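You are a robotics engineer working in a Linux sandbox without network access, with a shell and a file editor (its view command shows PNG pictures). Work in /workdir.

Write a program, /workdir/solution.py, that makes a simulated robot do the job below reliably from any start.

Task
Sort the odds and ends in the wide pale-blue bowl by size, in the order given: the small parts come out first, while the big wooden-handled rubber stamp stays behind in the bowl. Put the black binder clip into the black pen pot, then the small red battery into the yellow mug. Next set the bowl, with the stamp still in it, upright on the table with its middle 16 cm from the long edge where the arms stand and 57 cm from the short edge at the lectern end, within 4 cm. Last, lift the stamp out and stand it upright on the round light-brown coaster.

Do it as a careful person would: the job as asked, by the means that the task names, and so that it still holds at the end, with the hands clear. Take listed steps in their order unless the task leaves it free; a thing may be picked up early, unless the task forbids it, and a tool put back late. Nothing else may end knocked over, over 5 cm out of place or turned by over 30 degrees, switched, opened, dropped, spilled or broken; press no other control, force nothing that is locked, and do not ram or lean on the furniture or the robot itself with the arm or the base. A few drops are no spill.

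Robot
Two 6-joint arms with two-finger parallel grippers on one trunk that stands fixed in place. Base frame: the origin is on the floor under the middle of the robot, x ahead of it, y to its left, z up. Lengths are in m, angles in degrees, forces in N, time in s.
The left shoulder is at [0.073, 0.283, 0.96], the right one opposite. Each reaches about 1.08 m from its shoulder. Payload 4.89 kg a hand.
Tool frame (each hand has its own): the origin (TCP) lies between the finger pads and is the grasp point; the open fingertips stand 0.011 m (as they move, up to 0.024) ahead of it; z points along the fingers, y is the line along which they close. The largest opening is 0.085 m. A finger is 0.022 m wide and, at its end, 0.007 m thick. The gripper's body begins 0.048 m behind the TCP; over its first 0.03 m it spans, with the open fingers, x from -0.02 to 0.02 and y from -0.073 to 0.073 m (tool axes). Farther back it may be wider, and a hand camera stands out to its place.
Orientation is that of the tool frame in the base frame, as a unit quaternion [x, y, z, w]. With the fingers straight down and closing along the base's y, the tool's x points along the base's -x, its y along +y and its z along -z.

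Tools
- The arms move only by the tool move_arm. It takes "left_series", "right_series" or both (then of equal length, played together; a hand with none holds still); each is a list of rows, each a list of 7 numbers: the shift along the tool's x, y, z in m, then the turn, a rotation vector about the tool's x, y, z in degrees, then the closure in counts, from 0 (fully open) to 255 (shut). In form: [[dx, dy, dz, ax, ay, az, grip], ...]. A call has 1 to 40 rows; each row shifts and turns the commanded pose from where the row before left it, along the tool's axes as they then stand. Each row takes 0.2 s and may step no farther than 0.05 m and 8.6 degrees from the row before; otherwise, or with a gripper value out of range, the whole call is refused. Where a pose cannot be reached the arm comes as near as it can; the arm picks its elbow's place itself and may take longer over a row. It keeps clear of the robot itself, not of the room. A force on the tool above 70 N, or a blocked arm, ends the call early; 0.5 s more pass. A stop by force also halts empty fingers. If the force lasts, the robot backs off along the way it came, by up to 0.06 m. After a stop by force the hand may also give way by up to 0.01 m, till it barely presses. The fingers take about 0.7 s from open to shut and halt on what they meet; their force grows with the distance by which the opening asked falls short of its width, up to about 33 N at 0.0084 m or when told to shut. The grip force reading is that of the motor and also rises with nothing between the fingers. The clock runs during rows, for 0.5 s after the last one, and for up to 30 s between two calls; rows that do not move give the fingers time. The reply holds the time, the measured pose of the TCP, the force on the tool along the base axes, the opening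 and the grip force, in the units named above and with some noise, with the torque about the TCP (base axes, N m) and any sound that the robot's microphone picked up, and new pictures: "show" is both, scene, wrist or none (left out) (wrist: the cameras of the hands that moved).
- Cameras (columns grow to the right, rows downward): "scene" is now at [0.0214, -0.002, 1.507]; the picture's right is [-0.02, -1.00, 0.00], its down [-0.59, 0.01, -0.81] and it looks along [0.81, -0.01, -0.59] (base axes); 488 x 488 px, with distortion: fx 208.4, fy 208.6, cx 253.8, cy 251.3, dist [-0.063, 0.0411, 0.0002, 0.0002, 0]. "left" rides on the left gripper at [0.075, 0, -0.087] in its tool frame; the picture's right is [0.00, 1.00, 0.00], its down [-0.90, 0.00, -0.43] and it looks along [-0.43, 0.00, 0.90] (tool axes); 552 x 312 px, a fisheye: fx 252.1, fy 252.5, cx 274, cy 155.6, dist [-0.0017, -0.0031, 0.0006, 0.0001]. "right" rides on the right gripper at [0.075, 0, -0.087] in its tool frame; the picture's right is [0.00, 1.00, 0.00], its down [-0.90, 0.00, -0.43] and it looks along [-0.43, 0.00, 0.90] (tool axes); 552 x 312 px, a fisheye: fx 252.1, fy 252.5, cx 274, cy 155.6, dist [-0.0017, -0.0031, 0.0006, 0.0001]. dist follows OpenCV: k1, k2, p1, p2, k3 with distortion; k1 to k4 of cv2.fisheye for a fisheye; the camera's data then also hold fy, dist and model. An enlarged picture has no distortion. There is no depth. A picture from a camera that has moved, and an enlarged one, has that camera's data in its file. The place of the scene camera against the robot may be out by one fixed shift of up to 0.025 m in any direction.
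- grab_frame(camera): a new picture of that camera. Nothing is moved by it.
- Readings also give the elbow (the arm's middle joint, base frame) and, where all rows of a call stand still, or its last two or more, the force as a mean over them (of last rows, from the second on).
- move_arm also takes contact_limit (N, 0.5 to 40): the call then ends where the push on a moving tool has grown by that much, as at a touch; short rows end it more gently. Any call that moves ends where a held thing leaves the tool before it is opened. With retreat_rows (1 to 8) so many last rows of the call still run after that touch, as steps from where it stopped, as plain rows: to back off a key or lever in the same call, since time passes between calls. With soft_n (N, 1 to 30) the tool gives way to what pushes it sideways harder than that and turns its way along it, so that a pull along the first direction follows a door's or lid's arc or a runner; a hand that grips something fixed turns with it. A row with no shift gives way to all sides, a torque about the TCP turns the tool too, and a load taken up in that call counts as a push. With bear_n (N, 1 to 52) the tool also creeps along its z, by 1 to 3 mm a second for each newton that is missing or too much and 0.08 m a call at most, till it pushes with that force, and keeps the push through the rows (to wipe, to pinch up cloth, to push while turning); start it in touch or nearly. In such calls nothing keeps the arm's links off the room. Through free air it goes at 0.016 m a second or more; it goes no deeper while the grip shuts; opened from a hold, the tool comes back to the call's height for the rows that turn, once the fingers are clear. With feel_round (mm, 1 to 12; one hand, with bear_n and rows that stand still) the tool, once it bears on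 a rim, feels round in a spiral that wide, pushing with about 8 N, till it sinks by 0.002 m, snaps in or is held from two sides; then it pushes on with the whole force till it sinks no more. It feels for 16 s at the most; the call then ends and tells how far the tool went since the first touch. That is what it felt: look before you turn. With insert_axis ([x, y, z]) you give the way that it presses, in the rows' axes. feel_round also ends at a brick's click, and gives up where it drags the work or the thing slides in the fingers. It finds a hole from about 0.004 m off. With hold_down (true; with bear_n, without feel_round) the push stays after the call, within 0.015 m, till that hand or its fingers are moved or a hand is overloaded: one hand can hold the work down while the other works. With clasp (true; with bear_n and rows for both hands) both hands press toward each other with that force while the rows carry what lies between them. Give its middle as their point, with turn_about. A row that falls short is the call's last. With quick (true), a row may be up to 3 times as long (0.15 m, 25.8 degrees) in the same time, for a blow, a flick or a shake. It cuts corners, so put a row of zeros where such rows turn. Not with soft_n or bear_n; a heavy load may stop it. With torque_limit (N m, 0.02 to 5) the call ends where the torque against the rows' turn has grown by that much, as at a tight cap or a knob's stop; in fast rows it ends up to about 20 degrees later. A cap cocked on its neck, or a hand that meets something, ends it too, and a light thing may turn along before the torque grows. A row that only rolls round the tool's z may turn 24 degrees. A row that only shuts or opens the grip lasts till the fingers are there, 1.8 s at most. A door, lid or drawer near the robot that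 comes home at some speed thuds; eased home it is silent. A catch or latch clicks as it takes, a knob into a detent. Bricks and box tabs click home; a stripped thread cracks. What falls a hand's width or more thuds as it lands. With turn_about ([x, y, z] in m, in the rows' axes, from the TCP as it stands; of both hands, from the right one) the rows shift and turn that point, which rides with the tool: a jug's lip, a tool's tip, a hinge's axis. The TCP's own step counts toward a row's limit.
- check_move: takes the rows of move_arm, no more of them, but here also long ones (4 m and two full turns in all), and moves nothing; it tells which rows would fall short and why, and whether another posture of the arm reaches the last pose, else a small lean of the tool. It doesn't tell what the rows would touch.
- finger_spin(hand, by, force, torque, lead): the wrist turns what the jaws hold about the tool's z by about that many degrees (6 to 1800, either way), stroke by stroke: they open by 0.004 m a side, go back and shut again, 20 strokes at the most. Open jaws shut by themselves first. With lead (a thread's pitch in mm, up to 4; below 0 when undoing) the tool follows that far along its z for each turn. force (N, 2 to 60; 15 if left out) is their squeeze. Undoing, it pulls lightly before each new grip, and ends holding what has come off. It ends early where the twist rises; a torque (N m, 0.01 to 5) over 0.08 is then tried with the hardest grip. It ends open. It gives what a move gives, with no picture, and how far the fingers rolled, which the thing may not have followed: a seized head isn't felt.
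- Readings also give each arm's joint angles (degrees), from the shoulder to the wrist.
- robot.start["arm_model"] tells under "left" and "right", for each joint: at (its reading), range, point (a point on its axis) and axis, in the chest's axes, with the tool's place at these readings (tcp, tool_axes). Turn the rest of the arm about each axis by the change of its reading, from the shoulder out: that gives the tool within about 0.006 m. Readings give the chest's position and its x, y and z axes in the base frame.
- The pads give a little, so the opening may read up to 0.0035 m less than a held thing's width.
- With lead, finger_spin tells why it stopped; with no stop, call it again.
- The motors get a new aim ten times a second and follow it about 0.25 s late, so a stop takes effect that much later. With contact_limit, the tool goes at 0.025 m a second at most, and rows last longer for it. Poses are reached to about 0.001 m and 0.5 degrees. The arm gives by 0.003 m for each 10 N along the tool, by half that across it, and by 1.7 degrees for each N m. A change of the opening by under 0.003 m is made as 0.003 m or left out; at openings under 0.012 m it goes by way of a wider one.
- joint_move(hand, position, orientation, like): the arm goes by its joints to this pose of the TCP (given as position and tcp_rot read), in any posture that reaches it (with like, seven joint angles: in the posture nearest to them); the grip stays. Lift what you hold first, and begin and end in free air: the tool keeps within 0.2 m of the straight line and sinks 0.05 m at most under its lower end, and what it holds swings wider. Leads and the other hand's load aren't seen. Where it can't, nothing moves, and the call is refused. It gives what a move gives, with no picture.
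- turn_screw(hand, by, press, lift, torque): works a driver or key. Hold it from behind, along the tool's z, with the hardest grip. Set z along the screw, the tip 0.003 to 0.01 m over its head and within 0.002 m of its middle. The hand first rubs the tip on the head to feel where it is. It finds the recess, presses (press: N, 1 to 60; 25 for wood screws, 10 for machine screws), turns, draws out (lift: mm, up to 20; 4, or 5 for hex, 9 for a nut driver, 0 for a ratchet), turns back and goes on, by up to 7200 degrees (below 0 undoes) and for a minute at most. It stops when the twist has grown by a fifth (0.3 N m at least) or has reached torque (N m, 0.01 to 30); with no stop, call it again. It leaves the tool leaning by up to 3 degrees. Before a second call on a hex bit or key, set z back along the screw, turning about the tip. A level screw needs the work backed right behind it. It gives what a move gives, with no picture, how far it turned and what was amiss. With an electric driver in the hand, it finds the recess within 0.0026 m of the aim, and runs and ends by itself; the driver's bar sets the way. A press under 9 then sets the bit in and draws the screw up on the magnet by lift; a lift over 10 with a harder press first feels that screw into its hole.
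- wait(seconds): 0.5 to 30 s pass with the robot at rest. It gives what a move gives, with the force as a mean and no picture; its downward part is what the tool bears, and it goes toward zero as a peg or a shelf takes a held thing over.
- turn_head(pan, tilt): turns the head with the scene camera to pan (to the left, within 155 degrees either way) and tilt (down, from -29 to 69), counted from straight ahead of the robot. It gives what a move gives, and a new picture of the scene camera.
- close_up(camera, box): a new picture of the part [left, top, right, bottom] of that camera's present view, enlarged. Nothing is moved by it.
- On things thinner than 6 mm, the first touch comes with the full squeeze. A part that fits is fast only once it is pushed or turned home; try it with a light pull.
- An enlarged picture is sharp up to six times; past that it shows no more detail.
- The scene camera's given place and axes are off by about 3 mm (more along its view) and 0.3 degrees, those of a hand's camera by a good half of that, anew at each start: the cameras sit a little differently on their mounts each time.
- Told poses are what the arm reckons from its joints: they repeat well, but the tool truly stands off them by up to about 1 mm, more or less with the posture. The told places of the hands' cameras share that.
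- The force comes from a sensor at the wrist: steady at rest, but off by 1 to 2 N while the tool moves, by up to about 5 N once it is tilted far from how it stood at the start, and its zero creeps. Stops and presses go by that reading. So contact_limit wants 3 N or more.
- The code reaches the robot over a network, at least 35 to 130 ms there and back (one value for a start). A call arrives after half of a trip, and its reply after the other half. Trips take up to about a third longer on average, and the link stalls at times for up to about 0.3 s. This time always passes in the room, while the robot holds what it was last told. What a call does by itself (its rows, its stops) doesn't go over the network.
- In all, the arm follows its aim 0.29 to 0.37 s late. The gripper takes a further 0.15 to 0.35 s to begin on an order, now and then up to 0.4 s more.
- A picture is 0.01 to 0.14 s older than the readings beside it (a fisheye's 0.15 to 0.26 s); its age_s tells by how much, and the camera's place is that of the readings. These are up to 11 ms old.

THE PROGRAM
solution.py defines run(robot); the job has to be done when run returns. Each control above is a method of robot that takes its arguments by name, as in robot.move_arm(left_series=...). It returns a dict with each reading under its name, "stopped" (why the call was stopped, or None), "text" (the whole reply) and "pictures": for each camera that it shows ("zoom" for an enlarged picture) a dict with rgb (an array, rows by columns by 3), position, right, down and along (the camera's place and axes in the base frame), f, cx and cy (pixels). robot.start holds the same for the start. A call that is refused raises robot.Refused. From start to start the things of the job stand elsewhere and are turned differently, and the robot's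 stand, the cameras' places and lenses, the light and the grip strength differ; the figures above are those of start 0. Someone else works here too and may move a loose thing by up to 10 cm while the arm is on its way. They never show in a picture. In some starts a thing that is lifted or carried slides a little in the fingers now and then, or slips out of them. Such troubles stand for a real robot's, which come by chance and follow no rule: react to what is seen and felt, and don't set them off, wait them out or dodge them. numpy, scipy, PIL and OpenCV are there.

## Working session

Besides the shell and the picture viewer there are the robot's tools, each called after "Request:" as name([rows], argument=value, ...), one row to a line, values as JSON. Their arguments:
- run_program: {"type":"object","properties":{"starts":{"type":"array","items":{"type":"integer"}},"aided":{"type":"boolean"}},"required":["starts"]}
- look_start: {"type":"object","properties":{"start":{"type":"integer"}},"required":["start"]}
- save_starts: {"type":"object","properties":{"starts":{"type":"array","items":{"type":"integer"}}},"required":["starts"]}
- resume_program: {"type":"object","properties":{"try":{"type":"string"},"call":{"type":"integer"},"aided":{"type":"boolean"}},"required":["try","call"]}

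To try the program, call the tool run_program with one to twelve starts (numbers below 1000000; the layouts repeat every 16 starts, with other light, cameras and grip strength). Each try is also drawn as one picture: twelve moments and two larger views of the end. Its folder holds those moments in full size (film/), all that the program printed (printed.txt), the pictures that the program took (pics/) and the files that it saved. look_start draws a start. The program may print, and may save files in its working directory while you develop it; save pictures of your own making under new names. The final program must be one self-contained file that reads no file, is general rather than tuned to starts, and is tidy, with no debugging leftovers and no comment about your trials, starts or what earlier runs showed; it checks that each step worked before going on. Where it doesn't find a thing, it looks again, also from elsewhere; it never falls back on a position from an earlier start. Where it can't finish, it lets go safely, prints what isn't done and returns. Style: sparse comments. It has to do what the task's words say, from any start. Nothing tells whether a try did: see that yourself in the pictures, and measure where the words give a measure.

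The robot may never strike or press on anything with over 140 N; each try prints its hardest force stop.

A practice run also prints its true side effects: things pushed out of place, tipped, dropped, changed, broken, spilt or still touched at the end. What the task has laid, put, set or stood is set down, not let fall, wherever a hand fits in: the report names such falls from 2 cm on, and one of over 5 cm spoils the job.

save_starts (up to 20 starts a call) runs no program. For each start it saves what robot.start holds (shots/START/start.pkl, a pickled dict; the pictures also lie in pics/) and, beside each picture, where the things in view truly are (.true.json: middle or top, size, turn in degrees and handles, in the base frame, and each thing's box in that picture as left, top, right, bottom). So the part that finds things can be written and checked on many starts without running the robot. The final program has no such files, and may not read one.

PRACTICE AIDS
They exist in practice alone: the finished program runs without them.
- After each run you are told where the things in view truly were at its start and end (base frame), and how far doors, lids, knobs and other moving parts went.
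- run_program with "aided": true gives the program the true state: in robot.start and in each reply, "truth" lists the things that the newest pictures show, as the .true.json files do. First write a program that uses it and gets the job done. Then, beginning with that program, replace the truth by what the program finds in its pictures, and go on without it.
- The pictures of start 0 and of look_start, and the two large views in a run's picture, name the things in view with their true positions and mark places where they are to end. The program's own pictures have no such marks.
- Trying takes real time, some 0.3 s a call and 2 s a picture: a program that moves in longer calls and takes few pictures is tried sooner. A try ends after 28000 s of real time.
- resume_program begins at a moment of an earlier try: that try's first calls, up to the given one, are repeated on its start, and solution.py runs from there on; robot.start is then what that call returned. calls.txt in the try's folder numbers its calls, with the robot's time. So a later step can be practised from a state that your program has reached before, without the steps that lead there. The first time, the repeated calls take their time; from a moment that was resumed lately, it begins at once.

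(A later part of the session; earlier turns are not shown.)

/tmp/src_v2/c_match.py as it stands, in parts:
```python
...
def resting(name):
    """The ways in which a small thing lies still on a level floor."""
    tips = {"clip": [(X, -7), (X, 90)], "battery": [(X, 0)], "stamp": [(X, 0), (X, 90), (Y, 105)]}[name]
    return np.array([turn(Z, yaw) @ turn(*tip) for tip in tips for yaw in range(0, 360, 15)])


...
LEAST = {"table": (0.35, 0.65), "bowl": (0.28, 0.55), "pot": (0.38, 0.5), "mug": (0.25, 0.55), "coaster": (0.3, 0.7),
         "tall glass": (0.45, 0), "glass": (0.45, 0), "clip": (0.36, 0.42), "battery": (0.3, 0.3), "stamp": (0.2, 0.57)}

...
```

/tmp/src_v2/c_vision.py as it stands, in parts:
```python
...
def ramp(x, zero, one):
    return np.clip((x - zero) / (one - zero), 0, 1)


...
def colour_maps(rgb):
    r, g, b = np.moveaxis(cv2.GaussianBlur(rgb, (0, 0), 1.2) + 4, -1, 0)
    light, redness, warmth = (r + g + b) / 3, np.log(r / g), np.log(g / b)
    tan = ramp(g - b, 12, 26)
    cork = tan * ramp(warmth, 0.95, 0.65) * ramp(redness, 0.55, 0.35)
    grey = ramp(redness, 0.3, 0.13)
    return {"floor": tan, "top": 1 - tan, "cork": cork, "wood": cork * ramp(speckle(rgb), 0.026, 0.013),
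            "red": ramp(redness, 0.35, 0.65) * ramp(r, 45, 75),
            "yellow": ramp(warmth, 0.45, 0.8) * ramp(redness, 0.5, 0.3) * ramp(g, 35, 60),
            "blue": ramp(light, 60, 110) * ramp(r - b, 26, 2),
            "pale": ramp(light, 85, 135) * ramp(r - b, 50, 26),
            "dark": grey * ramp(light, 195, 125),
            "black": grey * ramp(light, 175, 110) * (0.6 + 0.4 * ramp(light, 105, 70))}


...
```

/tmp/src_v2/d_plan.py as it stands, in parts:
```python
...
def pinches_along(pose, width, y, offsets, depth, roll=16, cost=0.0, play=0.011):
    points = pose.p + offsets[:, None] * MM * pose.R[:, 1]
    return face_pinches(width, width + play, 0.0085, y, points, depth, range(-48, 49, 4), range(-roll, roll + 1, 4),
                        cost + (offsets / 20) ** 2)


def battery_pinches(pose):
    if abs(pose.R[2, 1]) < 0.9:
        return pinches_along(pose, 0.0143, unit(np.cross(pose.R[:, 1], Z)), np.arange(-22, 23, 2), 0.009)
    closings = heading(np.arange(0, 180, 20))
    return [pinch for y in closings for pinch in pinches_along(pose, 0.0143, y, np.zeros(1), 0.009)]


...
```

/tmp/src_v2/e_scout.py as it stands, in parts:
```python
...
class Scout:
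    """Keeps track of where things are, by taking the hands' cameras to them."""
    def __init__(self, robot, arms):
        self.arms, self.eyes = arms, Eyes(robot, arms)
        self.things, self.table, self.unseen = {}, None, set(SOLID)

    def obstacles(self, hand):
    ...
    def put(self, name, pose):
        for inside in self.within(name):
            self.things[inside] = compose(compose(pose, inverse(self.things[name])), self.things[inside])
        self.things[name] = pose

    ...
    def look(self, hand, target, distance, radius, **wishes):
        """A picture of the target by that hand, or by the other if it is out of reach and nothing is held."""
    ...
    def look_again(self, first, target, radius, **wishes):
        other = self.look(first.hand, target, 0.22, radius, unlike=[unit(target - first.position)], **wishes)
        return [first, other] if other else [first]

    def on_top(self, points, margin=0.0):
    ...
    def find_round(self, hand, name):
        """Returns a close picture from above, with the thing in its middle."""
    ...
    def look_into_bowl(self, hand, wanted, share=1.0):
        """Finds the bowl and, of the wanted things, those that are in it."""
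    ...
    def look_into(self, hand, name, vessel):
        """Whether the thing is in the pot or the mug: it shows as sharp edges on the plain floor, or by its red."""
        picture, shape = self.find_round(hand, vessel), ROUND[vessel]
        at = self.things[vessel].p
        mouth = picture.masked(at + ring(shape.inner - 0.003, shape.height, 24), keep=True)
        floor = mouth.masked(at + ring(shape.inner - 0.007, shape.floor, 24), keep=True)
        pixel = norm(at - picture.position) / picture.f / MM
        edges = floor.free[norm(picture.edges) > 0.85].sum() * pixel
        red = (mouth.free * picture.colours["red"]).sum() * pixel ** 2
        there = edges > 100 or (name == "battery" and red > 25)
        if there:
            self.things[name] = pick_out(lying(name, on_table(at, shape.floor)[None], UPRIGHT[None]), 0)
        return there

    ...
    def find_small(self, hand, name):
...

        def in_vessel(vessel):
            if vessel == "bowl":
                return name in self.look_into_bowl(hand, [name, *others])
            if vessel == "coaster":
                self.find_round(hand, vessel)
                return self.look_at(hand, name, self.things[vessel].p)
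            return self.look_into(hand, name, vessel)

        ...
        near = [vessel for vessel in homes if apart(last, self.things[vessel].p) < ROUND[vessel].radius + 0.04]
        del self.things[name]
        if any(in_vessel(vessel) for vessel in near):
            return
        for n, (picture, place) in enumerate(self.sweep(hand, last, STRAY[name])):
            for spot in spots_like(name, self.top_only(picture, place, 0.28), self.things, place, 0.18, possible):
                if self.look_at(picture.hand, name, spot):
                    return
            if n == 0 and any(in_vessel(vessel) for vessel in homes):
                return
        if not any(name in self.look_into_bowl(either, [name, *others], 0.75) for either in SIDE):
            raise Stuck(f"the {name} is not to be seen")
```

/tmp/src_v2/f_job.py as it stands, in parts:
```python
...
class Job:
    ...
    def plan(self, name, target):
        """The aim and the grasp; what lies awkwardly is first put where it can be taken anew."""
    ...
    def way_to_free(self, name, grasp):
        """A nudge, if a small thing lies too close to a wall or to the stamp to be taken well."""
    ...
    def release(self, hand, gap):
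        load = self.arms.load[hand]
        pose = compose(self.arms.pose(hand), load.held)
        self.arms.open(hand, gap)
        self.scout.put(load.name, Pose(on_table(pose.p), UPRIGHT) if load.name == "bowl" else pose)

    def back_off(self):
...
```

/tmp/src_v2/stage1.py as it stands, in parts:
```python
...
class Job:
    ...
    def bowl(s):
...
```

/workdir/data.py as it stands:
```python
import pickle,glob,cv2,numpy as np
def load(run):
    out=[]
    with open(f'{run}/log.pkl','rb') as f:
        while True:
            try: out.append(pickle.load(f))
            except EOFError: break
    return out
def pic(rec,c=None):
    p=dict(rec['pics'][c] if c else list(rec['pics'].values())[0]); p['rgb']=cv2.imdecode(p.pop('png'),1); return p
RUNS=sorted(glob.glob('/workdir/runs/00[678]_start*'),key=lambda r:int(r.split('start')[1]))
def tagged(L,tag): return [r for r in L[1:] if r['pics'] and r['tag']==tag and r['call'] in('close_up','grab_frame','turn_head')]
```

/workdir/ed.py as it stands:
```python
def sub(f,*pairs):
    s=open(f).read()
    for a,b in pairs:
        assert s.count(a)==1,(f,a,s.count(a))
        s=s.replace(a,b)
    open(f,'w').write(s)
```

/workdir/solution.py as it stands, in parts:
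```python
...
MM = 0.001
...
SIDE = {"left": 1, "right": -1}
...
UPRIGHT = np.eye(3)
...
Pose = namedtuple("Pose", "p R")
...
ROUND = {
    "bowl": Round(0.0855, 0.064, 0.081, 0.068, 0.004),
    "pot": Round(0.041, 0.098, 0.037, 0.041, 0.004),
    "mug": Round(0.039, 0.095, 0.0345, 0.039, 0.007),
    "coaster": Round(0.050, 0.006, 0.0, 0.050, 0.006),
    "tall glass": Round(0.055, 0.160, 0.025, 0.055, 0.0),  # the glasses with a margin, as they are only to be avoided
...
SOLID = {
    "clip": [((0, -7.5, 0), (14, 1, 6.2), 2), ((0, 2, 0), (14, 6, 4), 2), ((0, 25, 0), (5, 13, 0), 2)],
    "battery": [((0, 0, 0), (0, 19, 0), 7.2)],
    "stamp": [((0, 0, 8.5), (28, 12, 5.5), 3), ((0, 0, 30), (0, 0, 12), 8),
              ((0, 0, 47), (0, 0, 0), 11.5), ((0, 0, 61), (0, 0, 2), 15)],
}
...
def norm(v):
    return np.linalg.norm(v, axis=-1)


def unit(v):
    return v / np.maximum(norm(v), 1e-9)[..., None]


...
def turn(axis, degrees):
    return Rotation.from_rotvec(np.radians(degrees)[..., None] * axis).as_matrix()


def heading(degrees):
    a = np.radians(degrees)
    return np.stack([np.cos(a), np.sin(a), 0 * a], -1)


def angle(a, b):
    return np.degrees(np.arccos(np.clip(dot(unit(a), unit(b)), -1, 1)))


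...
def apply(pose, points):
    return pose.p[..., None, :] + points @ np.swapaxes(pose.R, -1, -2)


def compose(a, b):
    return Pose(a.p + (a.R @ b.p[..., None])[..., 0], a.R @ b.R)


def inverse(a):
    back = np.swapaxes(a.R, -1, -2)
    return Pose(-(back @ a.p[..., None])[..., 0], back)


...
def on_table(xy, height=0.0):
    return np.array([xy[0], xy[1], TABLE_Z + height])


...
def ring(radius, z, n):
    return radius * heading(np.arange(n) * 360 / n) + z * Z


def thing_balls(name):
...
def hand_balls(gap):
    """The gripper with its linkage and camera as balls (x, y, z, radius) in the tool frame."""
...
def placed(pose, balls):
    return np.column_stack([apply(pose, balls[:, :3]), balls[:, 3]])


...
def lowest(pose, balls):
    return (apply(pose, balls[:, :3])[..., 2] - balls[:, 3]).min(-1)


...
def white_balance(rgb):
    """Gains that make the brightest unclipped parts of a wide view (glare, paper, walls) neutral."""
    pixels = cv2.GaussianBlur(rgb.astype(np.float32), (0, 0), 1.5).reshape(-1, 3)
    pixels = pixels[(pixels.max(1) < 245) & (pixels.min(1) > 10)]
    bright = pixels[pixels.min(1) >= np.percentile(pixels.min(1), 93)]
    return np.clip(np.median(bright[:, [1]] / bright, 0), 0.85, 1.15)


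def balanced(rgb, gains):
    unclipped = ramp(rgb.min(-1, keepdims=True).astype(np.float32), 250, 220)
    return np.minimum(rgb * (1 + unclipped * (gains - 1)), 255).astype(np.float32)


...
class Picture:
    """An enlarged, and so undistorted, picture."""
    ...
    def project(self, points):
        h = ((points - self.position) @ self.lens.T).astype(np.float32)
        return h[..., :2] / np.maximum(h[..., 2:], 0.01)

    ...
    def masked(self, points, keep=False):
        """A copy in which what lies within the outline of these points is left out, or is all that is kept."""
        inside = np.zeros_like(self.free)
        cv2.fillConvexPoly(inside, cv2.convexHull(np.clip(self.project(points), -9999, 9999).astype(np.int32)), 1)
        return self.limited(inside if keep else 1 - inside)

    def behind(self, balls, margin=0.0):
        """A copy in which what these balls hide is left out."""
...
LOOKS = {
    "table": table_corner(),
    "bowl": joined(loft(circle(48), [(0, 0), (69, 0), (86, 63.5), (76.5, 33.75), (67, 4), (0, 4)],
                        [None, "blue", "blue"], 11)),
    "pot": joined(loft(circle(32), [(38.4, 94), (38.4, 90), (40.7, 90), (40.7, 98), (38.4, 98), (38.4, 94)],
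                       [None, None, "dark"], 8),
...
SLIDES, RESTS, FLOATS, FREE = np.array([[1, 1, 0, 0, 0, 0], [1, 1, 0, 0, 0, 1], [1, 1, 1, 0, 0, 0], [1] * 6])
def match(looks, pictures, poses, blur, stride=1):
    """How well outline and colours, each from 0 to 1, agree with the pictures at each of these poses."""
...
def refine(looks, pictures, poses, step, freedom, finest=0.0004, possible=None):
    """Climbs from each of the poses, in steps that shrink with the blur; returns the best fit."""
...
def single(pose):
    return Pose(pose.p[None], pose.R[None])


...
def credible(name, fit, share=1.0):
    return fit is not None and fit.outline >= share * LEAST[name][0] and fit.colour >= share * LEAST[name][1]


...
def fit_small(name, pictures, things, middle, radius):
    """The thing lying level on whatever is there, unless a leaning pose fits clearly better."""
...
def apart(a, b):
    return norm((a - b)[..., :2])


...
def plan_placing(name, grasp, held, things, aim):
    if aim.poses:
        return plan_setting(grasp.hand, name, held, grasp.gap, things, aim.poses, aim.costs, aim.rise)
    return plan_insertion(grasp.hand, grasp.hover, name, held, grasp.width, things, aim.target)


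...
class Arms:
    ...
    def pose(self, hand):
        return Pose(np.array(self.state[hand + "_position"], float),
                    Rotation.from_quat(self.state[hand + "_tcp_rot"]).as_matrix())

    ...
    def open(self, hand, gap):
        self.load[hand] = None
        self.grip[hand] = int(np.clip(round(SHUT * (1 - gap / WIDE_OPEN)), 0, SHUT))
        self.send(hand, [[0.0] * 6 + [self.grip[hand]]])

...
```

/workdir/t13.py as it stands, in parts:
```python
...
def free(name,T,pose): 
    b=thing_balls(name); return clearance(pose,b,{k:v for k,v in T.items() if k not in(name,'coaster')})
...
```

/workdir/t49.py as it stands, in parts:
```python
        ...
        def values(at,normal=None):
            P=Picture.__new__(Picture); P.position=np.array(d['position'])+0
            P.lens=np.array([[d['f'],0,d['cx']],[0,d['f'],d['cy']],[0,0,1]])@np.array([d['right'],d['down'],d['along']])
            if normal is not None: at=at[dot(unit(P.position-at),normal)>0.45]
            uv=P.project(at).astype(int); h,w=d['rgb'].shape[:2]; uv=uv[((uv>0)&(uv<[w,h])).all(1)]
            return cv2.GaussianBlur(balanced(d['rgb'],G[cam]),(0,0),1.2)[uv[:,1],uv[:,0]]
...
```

View /workdir/v/m.png

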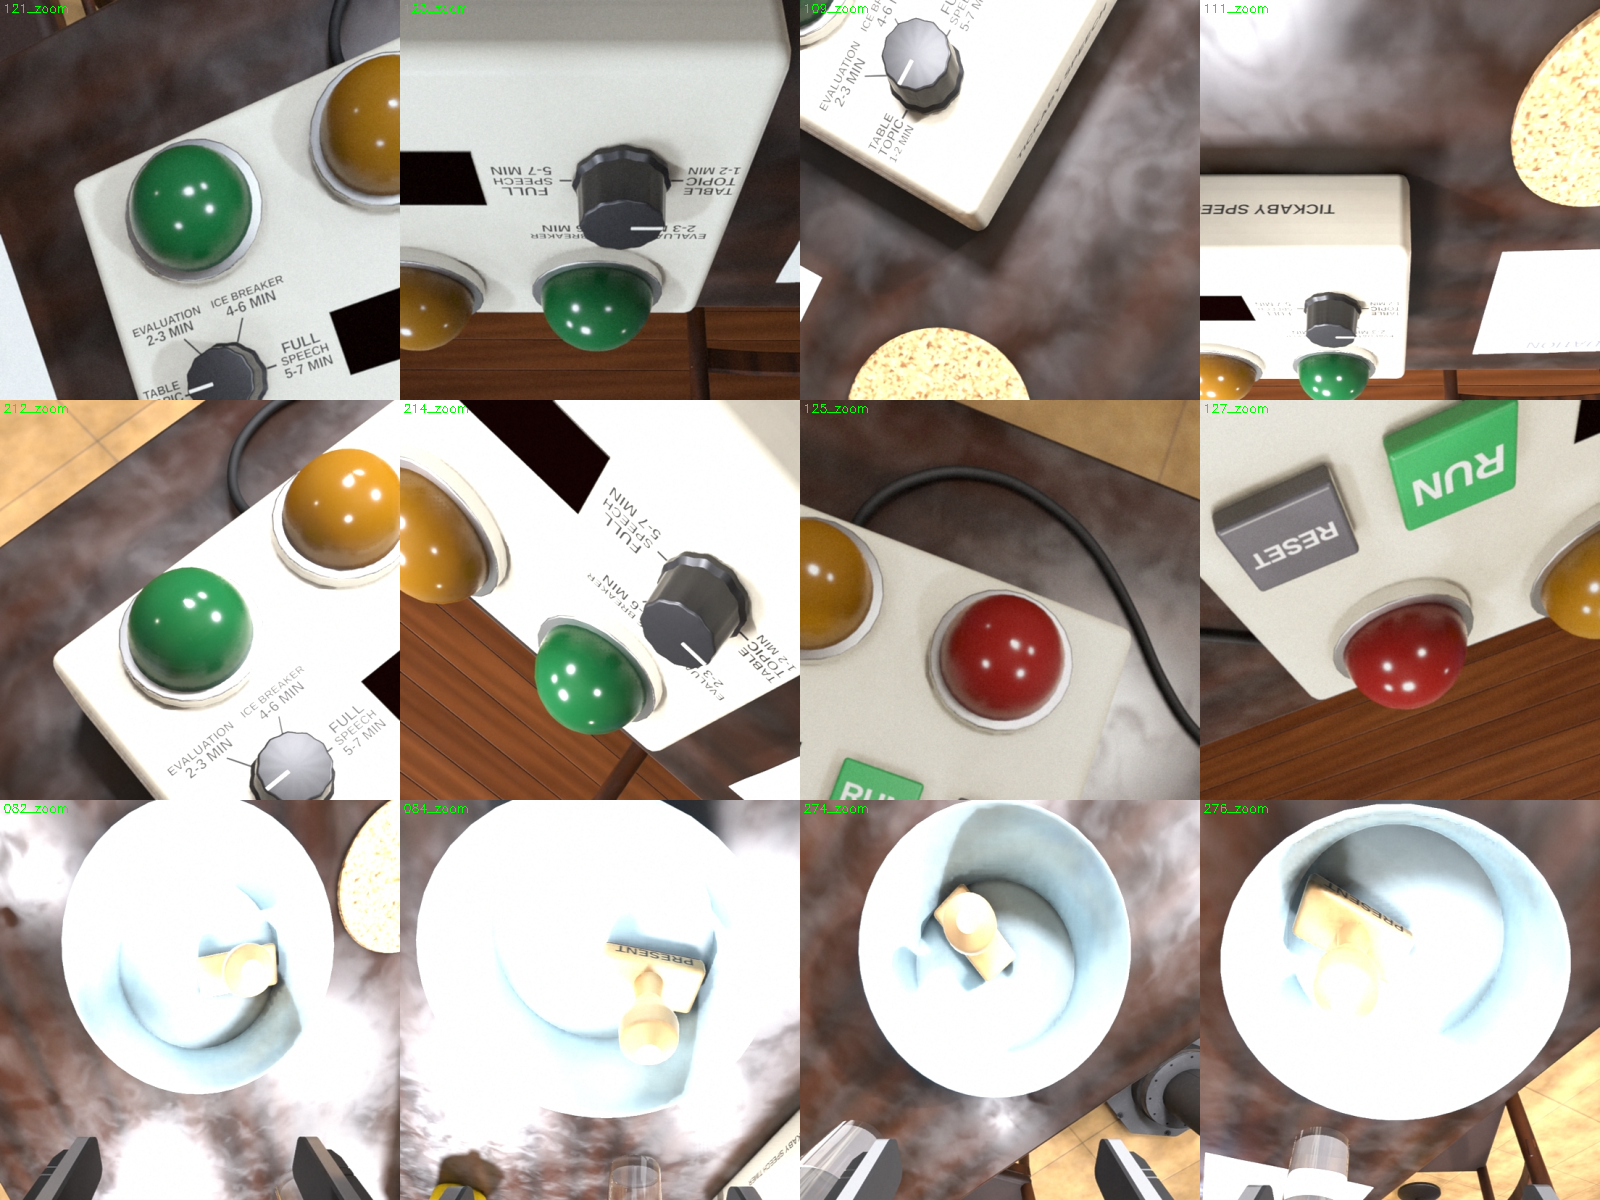

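```bash
cd /workdir && cat > t50.py <<'E'
import json,cv2,numpy as np,sys
from solution import *
def raw(run,n):
    d=json.load(open(f'runs/{run}/pics/{n:03d}_zoom.json')); d['rgb']=cv2.imread(f'runs/{run}/pics/{n:03d}_zoom.png')[...,::-1].copy(); return d
def gains(run,c): return white_balance(cv2.imread(f'runs/{run}/pics/000_{c}.png')[...,::-1])
def aligned(run,n,c,bowl):
    P=Picture(raw(run,n),gains(run,c)); f=refine(LOOKS['bowl'],[P],single(bowl),0.008,FLOATS); P.position-=f.pose.p-bowl.p; return P
if __name__=='__main__':
    run='034_start142'; bowl=Pose(on_table((.849,-.003)),UPRIGHT); stamp=Pose(on_table((.88,-.007),.004),UPRIGHT)
    for c,ns in (('right',(66,69)),('right',(77,80)),('left',(182,184))):
        ps=[aligned(run,n,c,bowl) for n in ns]; rim=bowl.p+ring(.081,.064,24)
        ins=[p.masked(rim,keep=True).behind(placed(stamp,thing_balls('stamp')),.0015) for p in ps]
        for tip in (90,-90):
            f=refine(LOOKS['battery'],ins,single(Pose(np.array([.833,-.055,.779]),turn(X,float(tip)))),0.002,FLOATS)
            print(c,ns,tip,f.pose.p.round(4),round(f.outline,2),round(f.colour,2),[[round(float(v[0]),2) for v in match(LOOKS['battery'],[p],single(f.pose),.0003)[1:]] for p in ins])
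        for p in ins:
            e=unit((p.position-f.pose.p)*[1,1,0]); uv=p.project(f.pose.p+.007*e+np.arange(-12,20,6)[:,None]*MM*Z).astype(int); print('   off axis',angle(p.position-f.pose.p,Z).round(),cv2.GaussianBlur(p.rgb,(0,0),2)[uv[:,1],uv[:,0]].round().astype(int).tolist())
        f=fit_small('battery',ins,{'bowl':bowl,'stamp':stamp},bowl.p,0.066); print('  search',f.pose.p.round(4),f.pose.R[:,1].round(2),round(f.outline,2),round(f.colour,2))
E
PYTHONPATH=.:$PYTHONPATH python t50.py
```

```text
right (66, 69) 90 [ 0.8328 -0.0561  0.7789] 0.57 0.0 [[0.6, 0.0], [0.54, 0.01]]
right (66, 69) -90 [ 0.8327 -0.0561  0.7778] 0.57 0.03 [[0.6, 0.0], [0.54, 0.05]]
   off axis 14.0 [[171, 169, 173], [170, 163, 166], [171, 161, 164], [171, 160, 164], [172, 159, 163], [173, 162, 167]]
   off axis 18.0 [[134, 127, 128], [124, 98, 100], [131, 110, 112], [128, 104, 105], [130, 100, 101], [148, 91, 91]]
  search [ 0.8326 -0.0562  0.7785] [-0.   -0.02 -1.  ] 0.58 0.03
right (77, 80) 90 [ 0.8327 -0.0562  0.7791] 0.56 0.0 [[0.57, 0.0], [0.56, 0.01]]
right (77, 80) -90 [ 0.8327 -0.0562  0.7778] 0.56 0.03 [[0.57, 0.0], [0.56, 0.05]]
   off axis 14.0 [[173, 170, 174], [174, 165, 170], [175, 164, 169], [174, 163, 168], [174, 162, 167], [175, 165, 169]]
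   off axis 18.0 [[139, 134, 135], [127, 103, 105], [139, 123, 124], [130, 107, 108], [134, 109, 109], [150, 91, 91]]
  search [ 0.8327 -0.0564  0.779 ] [-0.   -0.02 -1.  ] 0.57 0.03
left (182, 184) 90 [ 0.8322 -0.0552  0.7796] 0.52 0.31 [[0.51, 0.0], [0.52, 0.41]]
left (182, 184) -90 [ 0.8322 -0.0553  0.7781] 0.52 0.42 [[0.51, 0.0], [0.52, 0.55]]
   off axis 14.0 [[184, 178, 181], [185, 173, 176], [188, 169, 172], [191, 167, 170], [193, 169, 173], [193, 171, 174]]
   off axis 41.0 [[186, 136, 136], [185, 97, 98], [185, 94, 95], [190, 94, 95], [195, 96, 96], [198, 101, 101]]
  search [ 0.8317 -0.0597  0.7792] [0.03 0.18 0.98] 0.64 0.54
```

```bash
cd /workdir && cat > t51.py <<'E'
import pickle,numpy as np,cv2
from t50 import *
R=pickle.load(open('/tmp/px.pkl','rb'))
V=np.vstack([r[4] for r in R])+4; r,g,b=V.T
red=np.log(r/g); ok=(g-b>15)
print('redness',np.percentile(red[ok],[0.1,1,5,50,95]).round(3))
for lo,hi in ((0,120),(120,180),(180,240),(240,256),(256,260)):
    m=(g>=lo)&(g<hi); print(lo,hi,m.sum(),'g-b',np.percentile((g-b)[m],[1,5,10,25,50]).round(),'warmth',np.percentile(np.log(g/b)[m],[1,5,10,25,50]).round(2))
for run,n,c,pts in (('034_start138',121,'right',[(.7,.6),(.6,.72),(.3,.75)]),('034_start138',123,'right',[(.5,.05),(.5,.22),(.1,.25)]),('034_start138',109,'left',[(.45,.42),(.3,.45),(.62,.2)]),('034_start138',111,'left',[(.2,.47),(.3,.66),(.45,.58)]),('034_start138',212,'left',[(.3,.78),(.7,.6),(.25,.85)]),('034_start142',125,'right',[(.3,.7),(.7,.85)]),('034_start142',127,'right',[(.4,.4),(.8,.4)])):
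    im=cv2.GaussianBlur(balanced(raw(run,n)['rgb'],gains(run,c)),(0,0),2); h,w=im.shape[:2]
    print(run,n,[im[int(y*h),int(x*w)].round().astype(int).tolist() for x,y in pts])
E
PYTHONPATH=.:$PYTHONPATH python t51.py; cat > t52.py <<'E'
import glob,numpy as np,data,re
from multiprocessing import Pool
from solution import *
def job(run):
    L=data.load(run); G={c:white_balance(data.pic(L[0],c)['rgb']) for c in L[0]['pics']}; out=[]
    for i,r in enumerate(L[:-1]):
        tag=r['tag'].split()
        if r['call']!='close_up' or tag[:1]!=['find_round'] or tag[-1] not in('mug','pot') or tag[-1] not in r['truth']: continue
        v=tag[-1]; t=r['truth'][v]; at=on_table(np.array(t['centre'])-(v=='mug')*.0185*heading(t['yaw'])); d=data.pic(r)
        if apart(np.array(d['position']),at)>0.08 or d['position'][2]>1.09: continue
        P=Picture(d,G[r['kw']['camera']]); f=refine(LOOKS[v],[P],single(Pose(at,UPRIGHT)),0.004,FLOATS); s=ROUND[v]; at=f.pose.p
        if not credible(v,f): continue
        mouth=P.masked(at+ring(s.inner-.003,s.height,24),keep=True); floor=mouth.masked(at+ring(s.inner-.007,s.floor,24),keep=True); px=norm(at-P.position)/P.f/MM
        rr,g,b=np.moveaxis(cv2.GaussianBlur(P.rgb,(0,0),2)+4,-1,0); pink=np.log(rr/g)-np.log(g/b)
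        n={'mug':'battery','pot':'clip'}[v]; held=L[i+1]['things'].get(n)
        full=any(q['things'].get(n) is not None and apart(q['things'][n][0],at)<.035 for q in L[:i+3])
        out.append((v,full,run[5:],r['n'],round(floor.free[norm(P.edges)>.85].sum()*px),round(floor.free[norm(P.edges)>.5].sum()*px),round((mouth.free*P.colours['red']).sum()*px**2),*[round((mouth.free*(pink>k)).sum()*px**2) for k in (.05,.08,.12)],round(float(angle(P.position-at,Z)))))
    return out
if __name__=='__main__':
    runs={r.split('start')[1]:r for r in sorted(glob.glob('runs/0[23][0-9]_start*')) if glob.glob(r+'/log.pkl') and '030_' not in r}
    with Pool(2) as pool: R=[x for o in pool.map(job,list(runs.values())) for x in o]
    for v in('mug','pot'):
        for full in (False,True):
            S=[r for r in R if r[:2]==(v,full)]; A=np.array([r[4:] for r in S]); print(v,full,len(A),*[np.percentile(A,p,0).round() for p in (0,10,50,90,100)])
            print('   ',sorted(S,key=lambda r:r[4]*(1 if full else -1))[:4])
E
PYTHONPATH=.:$PYTHONPATH python t52.py
```

```text
redness [-0.053 -0.015  0.024  0.111  0.238]
0 120 1025 g-b [ 5. 18. 22. 27. 33.] warmth [0.04 0.24 0.28 0.36 0.42]
120 180 8919 g-b [21. 28. 31. 37. 42.] warmth [0.15 0.2  0.23 0.27 0.32]
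180 240 12508 g-b [15. 21. 25. 33. 41.] warmth [0.07 0.1  0.12 0.17 0.22]
240 256 1518 g-b [13. 16. 19. 23. 31.] warmth [0.05 0.07 0.08 0.1  0.13]
256 260 731 g-b [-0.  0.  3. 16. 24.] warmth [-0.    0.    0.01  0.06  0.1 ]
034_start138 121 [[226, 226, 218], [218, 217, 209], [229, 229, 220]]
034_start138 123 [[154, 149, 139], [224, 224, 215], [228, 228, 222]]
034_start138 109 [[255, 255, 254], [255, 255, 254], [252, 252, 246]]
034_start138 111 [[201, 199, 183], [255, 255, 255], [236, 234, 214]]
034_start138 212 [[254, 254, 254], [254, 255, 255], [36, 31, 28]]
034_start142 125 [[203, 203, 196], [210, 212, 208]]
034_start142 127 [[219, 221, 212], [210, 209, 197]]
mug False 54 [ 0. 55.  0.  0.  0.  0.  0.] [  0. 106.   0.   0.   0.   0.   1.] [  6. 162.   0.   0.   0.   0.   3.] [ 25. 261.   0.   0.   0.   0.   5.] [133. 417.   0.   4.   0.   0.  16.]
    [('mug', False, '024_start8', 85, 133, 230, 0, 0, 0, 0, 8), ('mug', False, '022_start14', 73, 48, 206, 0, 0, 0, 0, 5), ('mug', False, '031_start56', 35, 34, 223, 0, 0, 0, 0, 3), ('mug', False, '031_start60', 34, 31, 277, 0, 0, 0, 0, 1)]
mug True 44 [  5. 151.   0.   0.   0.   0.   0.] [302. 479. 332. 661. 634. 584.   0.] [387. 605. 390. 694. 668. 632.   0.] [454. 748. 474. 749. 709. 675.   1.] [528. 879. 543. 794. 726. 694.   1.]
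    [('mug', True, '025_start41', 71, 5, 158, 0, 0, 0, 0, 1), ('mug', True, '025_start41', 67, 11, 151, 0, 0, 0, 0, 0), ('mug', True, '023_start43', 52, 238, 417, 488, 682, 658, 633, 1), ('mug', True, '023_start36', 53, 281, 486, 472, 794, 670, 631, 0)]
pot False 68 [  0.   0.   0. 775. 112.   0.   0.] [   0.    3.    0. 2558. 1378.  252.    0.] [0.000e+00 2.000e+01 0.000e+00 3.416e+03 2.767e+03 1.306e+03 3.000e+00] [6.000e+00 4.700e+01 2.000e+00 9.316e+03 3.765e+03 2.710e+03 6.000e+00] [   32.   185.    18. 11147.  6343.  3710.    14.]
    [('pot', False, '032_start58', 13, 32, 39, 3, 3079, 2656, 1067, 5), ('pot', False, '023_start43', 13, 23, 185, 0, 2774, 1893, 511, 4), ('pot', False, '022_start7', 15, 21, 96, 1, 4285, 2738, 1660, 3), ('pot', False, '023_start42', 14, 15, 31, 0, 4028, 2850, 1670, 4)]
pot True 44 [   0.   72.    0. 2207.  782.   34.    0.] [ 324.  428.    0. 2527. 1426.  202.    0.] [ 401.  548.    0. 3274. 2508.  960.    0.] [4.760e+02 6.530e+02 0.000e+00 8.193e+03 3.693e+03 2.084e+03 1.000e+00] [5.920e+02 9.750e+02 1.000e+00 9.336e+03 5.923e+03 2.886e+03 1.000e+00]
    [('pot', True, '025_start37', 36, 0, 72, 0, 7264, 3078, 2017, 0), ('pot', True, '022_start14', 70, 303, 372, 0, 3011, 2435, 953, 0), ('pot', True, '025_start34', 49, 317, 423, 0, 2934, 1920, 572, 1), ('pot', True, '025_start38', 90, 317, 433, 0, 2230, 782, 34, 1)]
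```

```bash
cd /workdir && cat > /tmp/x.py <<'E'
import data,cv2,numpy as np
ims=[]
for run,n in (('024_start8',85),('022_start14',73),('032_start58',13)):
    r=[r for r in data.load('runs/'+run) if r['n']==n][0]; print(r['tag']); ims.append(cv2.resize(data.pic(r)['rgb'][...,::-1],(400,400)))
cv2.imwrite('v/m.png',np.hstack(ims))
E
PYTHONPATH=.:$PYTHONPATH python /tmp/x.py
```

```text
find_round left mug
find_round right mug
find_round left pot
```

View /workdir/v/m.png

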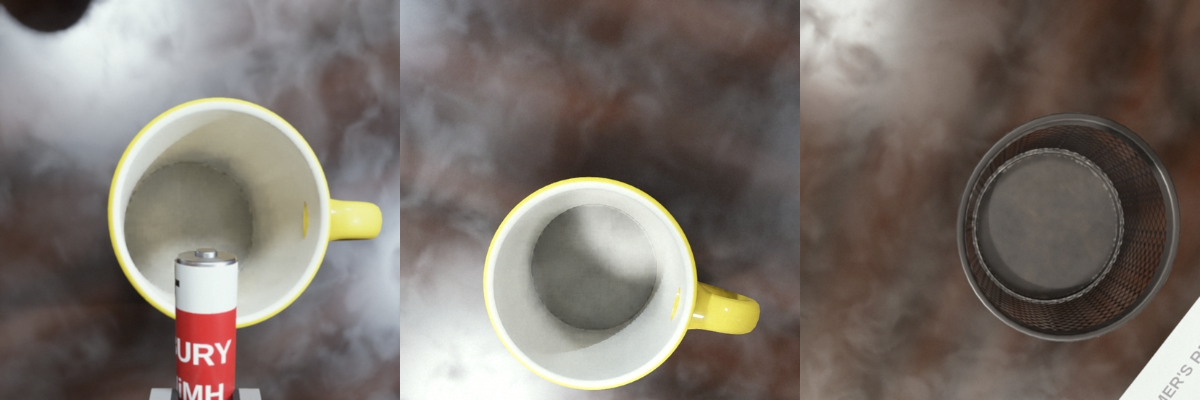

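```bash
cd /workdir && cat > /tmp/e2.py <<'E'
import ed
ed.sub('src/c_vision.py',
('''    cork = tan * ramp(warmth, 0.95, 0.65) * ramp(redness, 0.55, 0.35)
''','''    bleached = ramp(np.minimum(r, g), 250, 257) * (0.45 + 0.55 * ramp(g - b, 2, 16))  # plain white may be anything
    cork = np.maximum(tan * ramp(warmth, 0.95, 0.65) * ramp(np.abs(redness - 0.2), 0.35, 0.2), bleached)
'''),
('''ramp(redness, 0.35, 0.65) * ramp(r, 45, 75),
''','''ramp(redness, 0.35, 0.65) * ramp(r, 45, 75), "pink": ramp(redness - warmth, 0.06, 0.14),
'''))
ed.sub('src/c_match.py',
('''    return np.array([turn(Z, yaw) @ turn(*tip) for tip in tips for yaw in range(0, 360, 15)])
''','''    on_end = [turn(X, 90), turn(X, -90)] if name == "battery" else []
    return np.array([turn(Z, yaw) @ turn(*tip) for tip in tips for yaw in range(0, 360, 15)] + on_end)
'''),
('"stamp": (0.2, 0.57)}','"stamp": (0.2, 0.63)}'))
ed.sub('src/d_plan.py',
('''    closings = heading(np.arange(0, 180, 20))
    return [pinch for y in closings for pinch in pinches_along(pose, 0.0143, y, np.zeros(1), 0.009)]
''','''    closings, upward = heading(np.arange(0, 180, 20)), np.sign(pose.R[2, 1]) * np.array([6, 14])
    return [pinch for y in closings for pinch in pinches_along(pose, 0.0143, y, upward, 0.009, 8)]
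'''))
E
PYTHONPATH=. python /tmp/e2.py && ./build.sh && grep -n "resting(" src/*.py; cat > t53.py <<'E'
import glob,sys,numpy as np,data
from multiprocessing import Pool
from solution import *
def picture(r,G):
    cam=r['kw']['camera']; P=Picture(data.pic(r),G[cam]); pose=Pose(np.array(r['_pose'][0]),Rotation.from_quat(r['_pose'][1]).as_matrix())
    P=P.behind(placed(pose,hand_balls(r['_pose'][2])),0.002)
    if r['error'].get(cam) is not None: P.position+=pose.R@r['error'][cam]
    return P
def cases(run):
    L=data.load(run); G={c:white_balance(data.pic(L[0],c)['rgb']) for c in L[0]['pics']}; st=L[0]['reply']; prev=None; out=[]
    for i,r in enumerate(L[:-1]):
        if 'left_position' in r['reply']: st=r['reply']
        if r['call']!='close_up' or r['kw']['camera']=='scene': continue
        c=r['kw']['camera']; r['_pose']=st[c+'_position'],st[c+'_tcp_rot'],st[c+'_finger_gap']; r['error']=L[i+1]['error']; tag=r['tag'].split()
        if tag[:1]==['look_into_bowl'] and prev['tag'].startswith('find_round'): out.append(('bowl',prev,r,L[i+1]))
        if tag[:1]==['look_at'] and tag[-1]=='stamp' and prev['tag']==r['tag'] and not prev.get('_second'): r['_second']=True; out.append(('open',prev,r,L[i+1]))
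        prev=r
    return [(run,G,*c) for c in out]
def job(a):
    run,G,kind,r0,r1,nx=a; ps=[picture(r,G) for r in (r0,r1)]; things={k:Pose(*v) for k,v in nx['things'].items() if k in ROUND}; t=r1['truth']['stamp']
    if kind=='bowl': mid,rad=things['bowl'].p,0.066
    else:
        d=data.pic(r0); P=ps[0]; ray=np.linalg.solve(P.lens,[P.free.shape[1]/2,P.free.shape[0]/2,1]); mid=P.position+ray*(0.77-P.position[2])/ray[2]; mid,rad=on_table(mid),0.055
    f=fit_small('stamp',ps,things,mid,rad); e=apply(f.pose,np.array([[0,0,.0385]]))[0]-t['centre']
    return f"{run[5:]} {r1['n']} {r1['kw']['camera']} {kind} {'ok' if credible('stamp',f) else 'NO'} {f.outline:.2f} {f.colour:.2f} tilt {angle(f.pose.R[:,2],Z):.0f} err {(e*1e3).round()} {'TRUE' if norm(e)<.008 else ''}"
if __name__=='__main__':
    C=[c for r in sys.argv[1:] for c in cases(r)]
    with Pool(2) as pool:
        for l in pool.imap(job,C): print(l,flush=True)
E
time PYTHONPATH=.:$PYTHONPATH python t53.py runs/035_start138
```

```text
1716 solution.py
src/c_match.py:104:def resting(name):
src/c_match.py:171:            fit = search(LOOKS[name], [picture], lying(name, places, resting(name)), 0.005, RESTS, 24)
src/c_match.py:193:    level = best_of(floor_spots(things, middle, radius, 0.005), resting(name), 0.004, RESTS)
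src/f_job.py:99:        poses = lying(name, disc(floor, 0.025, 0.025), resting(name))
src/f_job.py:106:        laid = lying("stamp", self.spare[None], resting("stamp")[::2])
035_start138 19 left bowl NO 0.27 0.60 tilt 0 err [-1. -3.  0.] TRUE
035_start138 27 left bowl ok 0.32 0.70 tilt 0 err [-1. -2.  0.] TRUE
035_start138 48 right bowl ok 0.31 0.91 tilt 0 err [-4. -2.  0.] TRUE
035_start138 69 left bowl ok 0.27 0.69 tilt 0 err [-1. -2.  0.] TRUE
035_start138 101 left open NO 0.16 0.43 tilt 51 err [171. -39.  19.] 
035_start138 105 left bowl ok 0.30 0.69 tilt 0 err [-0. -1.  0.] TRUE
035_start138 119 left open NO 0.26 0.42 tilt 89 err [192. -95.  -7.] 
035_start138 128 right open NO 0.17 0.14 tilt 5 err [ 269. -185.   37.] 
035_start138 134 right open NO 0.11 0.79 tilt 74 err [ 380. -136.   11.] 
035_start138 138 right open NO 0.08 0.20 tilt 105 err [ 275. -189.  -18.] 
035_start138 142 right open NO 0.13 0.63 tilt 34 err [394. -53.  28.] 
035_start138 146 right open NO 0.21 0.40 tilt 114 err [ 409. -123.    3.] 
035_start138 158 right open NO 0.11 0.14 tilt 0 err [ 329. -134.   -4.] 
035_start138 162 right open NO 0.30 0.52 tilt 25 err [416. -61.  20.] 
035_start138 174 left open NO 0.09 0.28 tilt 105 err [127.  61. -12.] 
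035_start138 178 left bowl ok 0.25 0.66 tilt 0 err [-0. -1.  0.] TRUE
035_start138 185 right open NO 0.28 0.00 tilt 111 err [279. -90. -12.] 
035_start138 197 right open NO 0.13 0.72 tilt 66 err [ 383. -123.    4.] 
035_start138 205 left open NO 0.07 0.33 tilt 90 err [132.  56. -21.] 
035_start138 209 left open NO 0.17 0.48 tilt 90 err [182. -76. -27.] 
035_start138 213 left bowl ok 0.27 0.69 tilt 0 err [-1. -2.  0.] TRUE
035_start138 222 right open NO 0.18 0.19 tilt 47 err [ 286. -178.    6.] 
035_start138 226 right open NO 0.08 0.43 tilt 115 err [402. -86. -15.] 
035_start138 230 right open NO 0.16 0.48 tilt 75 err [ 371. -172.   18.] 
035_start138 238 left open NO 0.17 0.42 tilt 90 err [197. -97. -27.] 
035_start138 242 left open NO 0.23 0.40 tilt 90 err [184. -82. -27.] 
035_start138 246 left open NO 0.20 0.40 tilt 56 err [ 275. -189.   21.] 
035_start138 271 left bowl ok 0.24 0.66 tilt 0 err [-1. -1.  0.] TRUE
035_start138 288 left bowl ok 0.30 0.70 tilt 0 err [-0. -1.  0.] TRUE
035_start138 296 left open NO 0.24 0.42 tilt 46 err [ 349. -168.   -5.] 
035_start138 300 left bowl ok 0.31 0.70 tilt 0 err [-1. -2.  0.] TRUE
035_start138 321 left open NO 0.18 0.42 tilt 90 err [ 302. -304.  -27.] 
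035_start138 343 left bowl ok 0.35 0.72 tilt 0 err [-1. -1.  0.] TRUE
035_start138 349 left bowl ok 0.32 0.77 tilt 0 err [ 1. -1.  0.] TRUE
035_start138 369 left open ok 0.33 0.82 tilt 0 err [ 0. -2.  0.] TRUE
real	2m24.653s
user	4m42.523s
sys	0m2.431s
```

```bash
cd /workdir && cat > /tmp/e3.py <<'E'
import ed
ed.sub('src/c_match.py',('"stamp": (0.2, 0.63)}','"stamp": (0.2, 0.6)}'))
ed.sub('src/e_scout.py',
('''        self.things, self.table, self.unseen = {}, None, set(SOLID)
''','''        self.things, self.table, self.unseen, self.sights = {}, None, set(SOLID), []
'''),
('''        other = self.look(first.hand, target, 0.22, radius, unlike=[unit(target - first.position)], **wishes)
        return [first, other] if other else [first]
''','''        """Adds a slanting view, from another side than the last times."""
        sights = [unit(target - first.position), *self.sights[-2:]]
        other = self.look(first.hand, target, 0.22, radius, unlike=sights, **wishes)
        if not other:
            return [first]
        self.sights.append(unit(target - other.position))
        return [first, other]
'''),
('''        """Whether the thing is in the pot or the mug: it shows as sharp edges on the plain floor, or by its red."""
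        picture, shape = self.find_round(hand, vessel), ROUND[vessel]
        at = self.things[vessel].p
        mouth = picture.masked(at + ring(shape.inner - 0.003, shape.height, 24), keep=True)
        floor = mouth.masked(at + ring(shape.inner - 0.007, shape.floor, 24), keep=True)
        pixel = norm(at - picture.position) / picture.f / MM
        edges = floor.free[norm(picture.edges) > 0.85].sum() * pixel
        red = (mouth.free * picture.colours["red"]).sum() * pixel ** 2
        there = edges > 100 or (name == "battery" and red > 25)
        if there:
''','''        """Whether the thing is in its vessel: the clip shows as sharp edges on the plain floor, the battery as red."""
        above, shape = self.find_round(hand, vessel), ROUND[vessel]
        at = self.things[vessel].p

        def shows_in(picture):
            mouth = picture.masked(at + ring(shape.inner - 0.003, shape.height, 24), keep=True)
            pixel = norm(at - picture.position) / picture.f / MM
            if name == "battery":
                return (mouth.free * picture.colours["pink"]).sum() * pixel ** 2 > 40
            floor = mouth.masked(at + ring(shape.inner - 0.007, shape.floor, 24), keep=True)
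            return floor.free[norm(picture.edges) > 0.85].sum() * pixel > 100

        there = shows_in(above)
        if not there and name == "battery":  # it may stand on end
            there = shows_in(self.look_again(above, at + shape.height * Z, 0.07)[-1])
        if there:
'''),
('''        def in_vessel(vessel):
            if vessel == "bowl":
                return name in self.look_into_bowl(hand, [name, *others])
''','''        def in_bowl(share):
            hands = sorted(SIDE, key=lambda other: other != hand)
            return any(name in self.look_into_bowl(either, [name, *others], share) for either in hands)

        def in_vessel(vessel):
            if vessel == "bowl":
                return name in self.look_into_bowl(hand, [name, *others])
'''),
('''            if n == 0 and any(in_vessel(vessel) for vessel in homes):
                return
        if not any(name in self.look_into_bowl(either, [name, *others], 0.75) for either in SIDE):
''','''            if n == 0 and any(in_bowl(1.0) if vessel == "bowl" else in_vessel(vessel) for vessel in homes):
                return
        if not in_bowl(0.75):
'''))
ed.sub('src/f_job.py',
('''        self.arms.open(hand, gap)
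        self.scout.put(''','''        self.arms.open(hand, gap)
        self.scout.sights.clear()
        self.scout.put('''))
E
PYTHONPATH=. python /tmp/e3.py && ./build.sh && cat > t54.py <<'E'
import numpy as np,time,types
from solution import *
rng=np.random.default_rng(1)
J=Job.__new__(Job); J.missed=[]; J.pushed=[]; J.spare=None
bowl=Pose(on_table((.849,-.003)),UPRIGHT)
J.things=dict(bowl=bowl,stamp=Pose(on_table((.88,-.007),.004),UPRIGHT),mug=Pose(on_table((.756,-.39)),turn(Z,97.)),pot=Pose(on_table((.82,.39)),UPRIGHT),coaster=Pose(on_table((.982,.171)),UPRIGHT))
J.scout=Scout.__new__(Scout); J.scout.things=J.things; J.scout.table=Pose(on_table((.579,.784)),UPRIGHT)
for az,r in [(253,.055),(253,.059),(180,.059),(120,.059),(60,.059),(300,.058),(200,.02),(90,.03),(-40,.057)]:
    J.things['battery']=Pose(on_table(bowl.p+heading(float(az))*r,.029),turn(X,-90.)); t=time.process_time()
    aim,g=J.plan('battery','mug'); nd=J.way_to_free('battery',g)
    pl=g and plan_placing('battery',g,compose(inverse(g.pose),J.things['battery']),J.things,aim)
    print(az,r,aim.target,g and (g.hand,round(g.score,1),(g.pose.p-J.things['battery'].p).round(3),g.pose.R[:,2].round(2)),'fall',pl and round(lowest(compose(pl.pose,compose(inverse(g.pose),J.things['battery'])),thing_balls('battery'))-.757,3),'nudge',nd and (nd.name,round(nd.score,1)),'%.1fs'%(time.process_time()-t))
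E
PYTHONPATH=.:$PYTHONPATH python t54.py | sed 's/np.float64//g;s/array//g'
```

```text
1732 solution.py
253 0.055 mug ('right', (5.2), ([-0.001, -0.004,  0.029]), ([ 0.09,  0.26, -0.96])) fall 0.016 nudge None 2.6s
253 0.059 mug ('right', (1.5), ([-0.001, -0.004,  0.029]), ([ 0.09,  0.26, -0.96])) fall 0.016 nudge None 2.3s
180 0.059 mug ('right', (0.0), ([-0.004, -0.001,  0.029]), ([ 0.27,  0.05, -0.96])) fall 0.016 nudge ('battery', (9.7)) 28.0s
120 0.059 mug ('right', (-0.1), ([-0.003,  0.003,  0.029]), ([ 0.18, -0.21, -0.96])) fall 0.016 nudge ('battery', (14.4)) 31.0s
60 0.059 mug ('right', (-0.5), ([-0.004, -0.005,  0.028]), ([ 0.27,  0.33, -0.9 ])) fall 0.018 nudge ('battery', (11.7)) 23.9s
300 0.058 mug ('right', (0.6), ([ 0.   , -0.004,  0.029]), ([-0.03,  0.28, -0.96])) fall 0.016 nudge ('battery', (9.7)) 23.4s
200 0.02 mug ('right', (6.9), ([ 0.   , -0.   ,  0.021]), ([ 0.,  0., -1.])) fall 0.023 nudge None 2.6s
90 0.03 mug ('right', (6.7), ([-0.002,  0.   ,  0.021]), ([ 0.14, -0.02, -0.99])) fall 0.023 nudge None 2.5s
-40 0.057 mug ('right', (1.3), ([-0.002, -0.001,  0.029]), ([ 0.11,  0.09, -0.99])) fall 0.015 nudge None 2.4s
```

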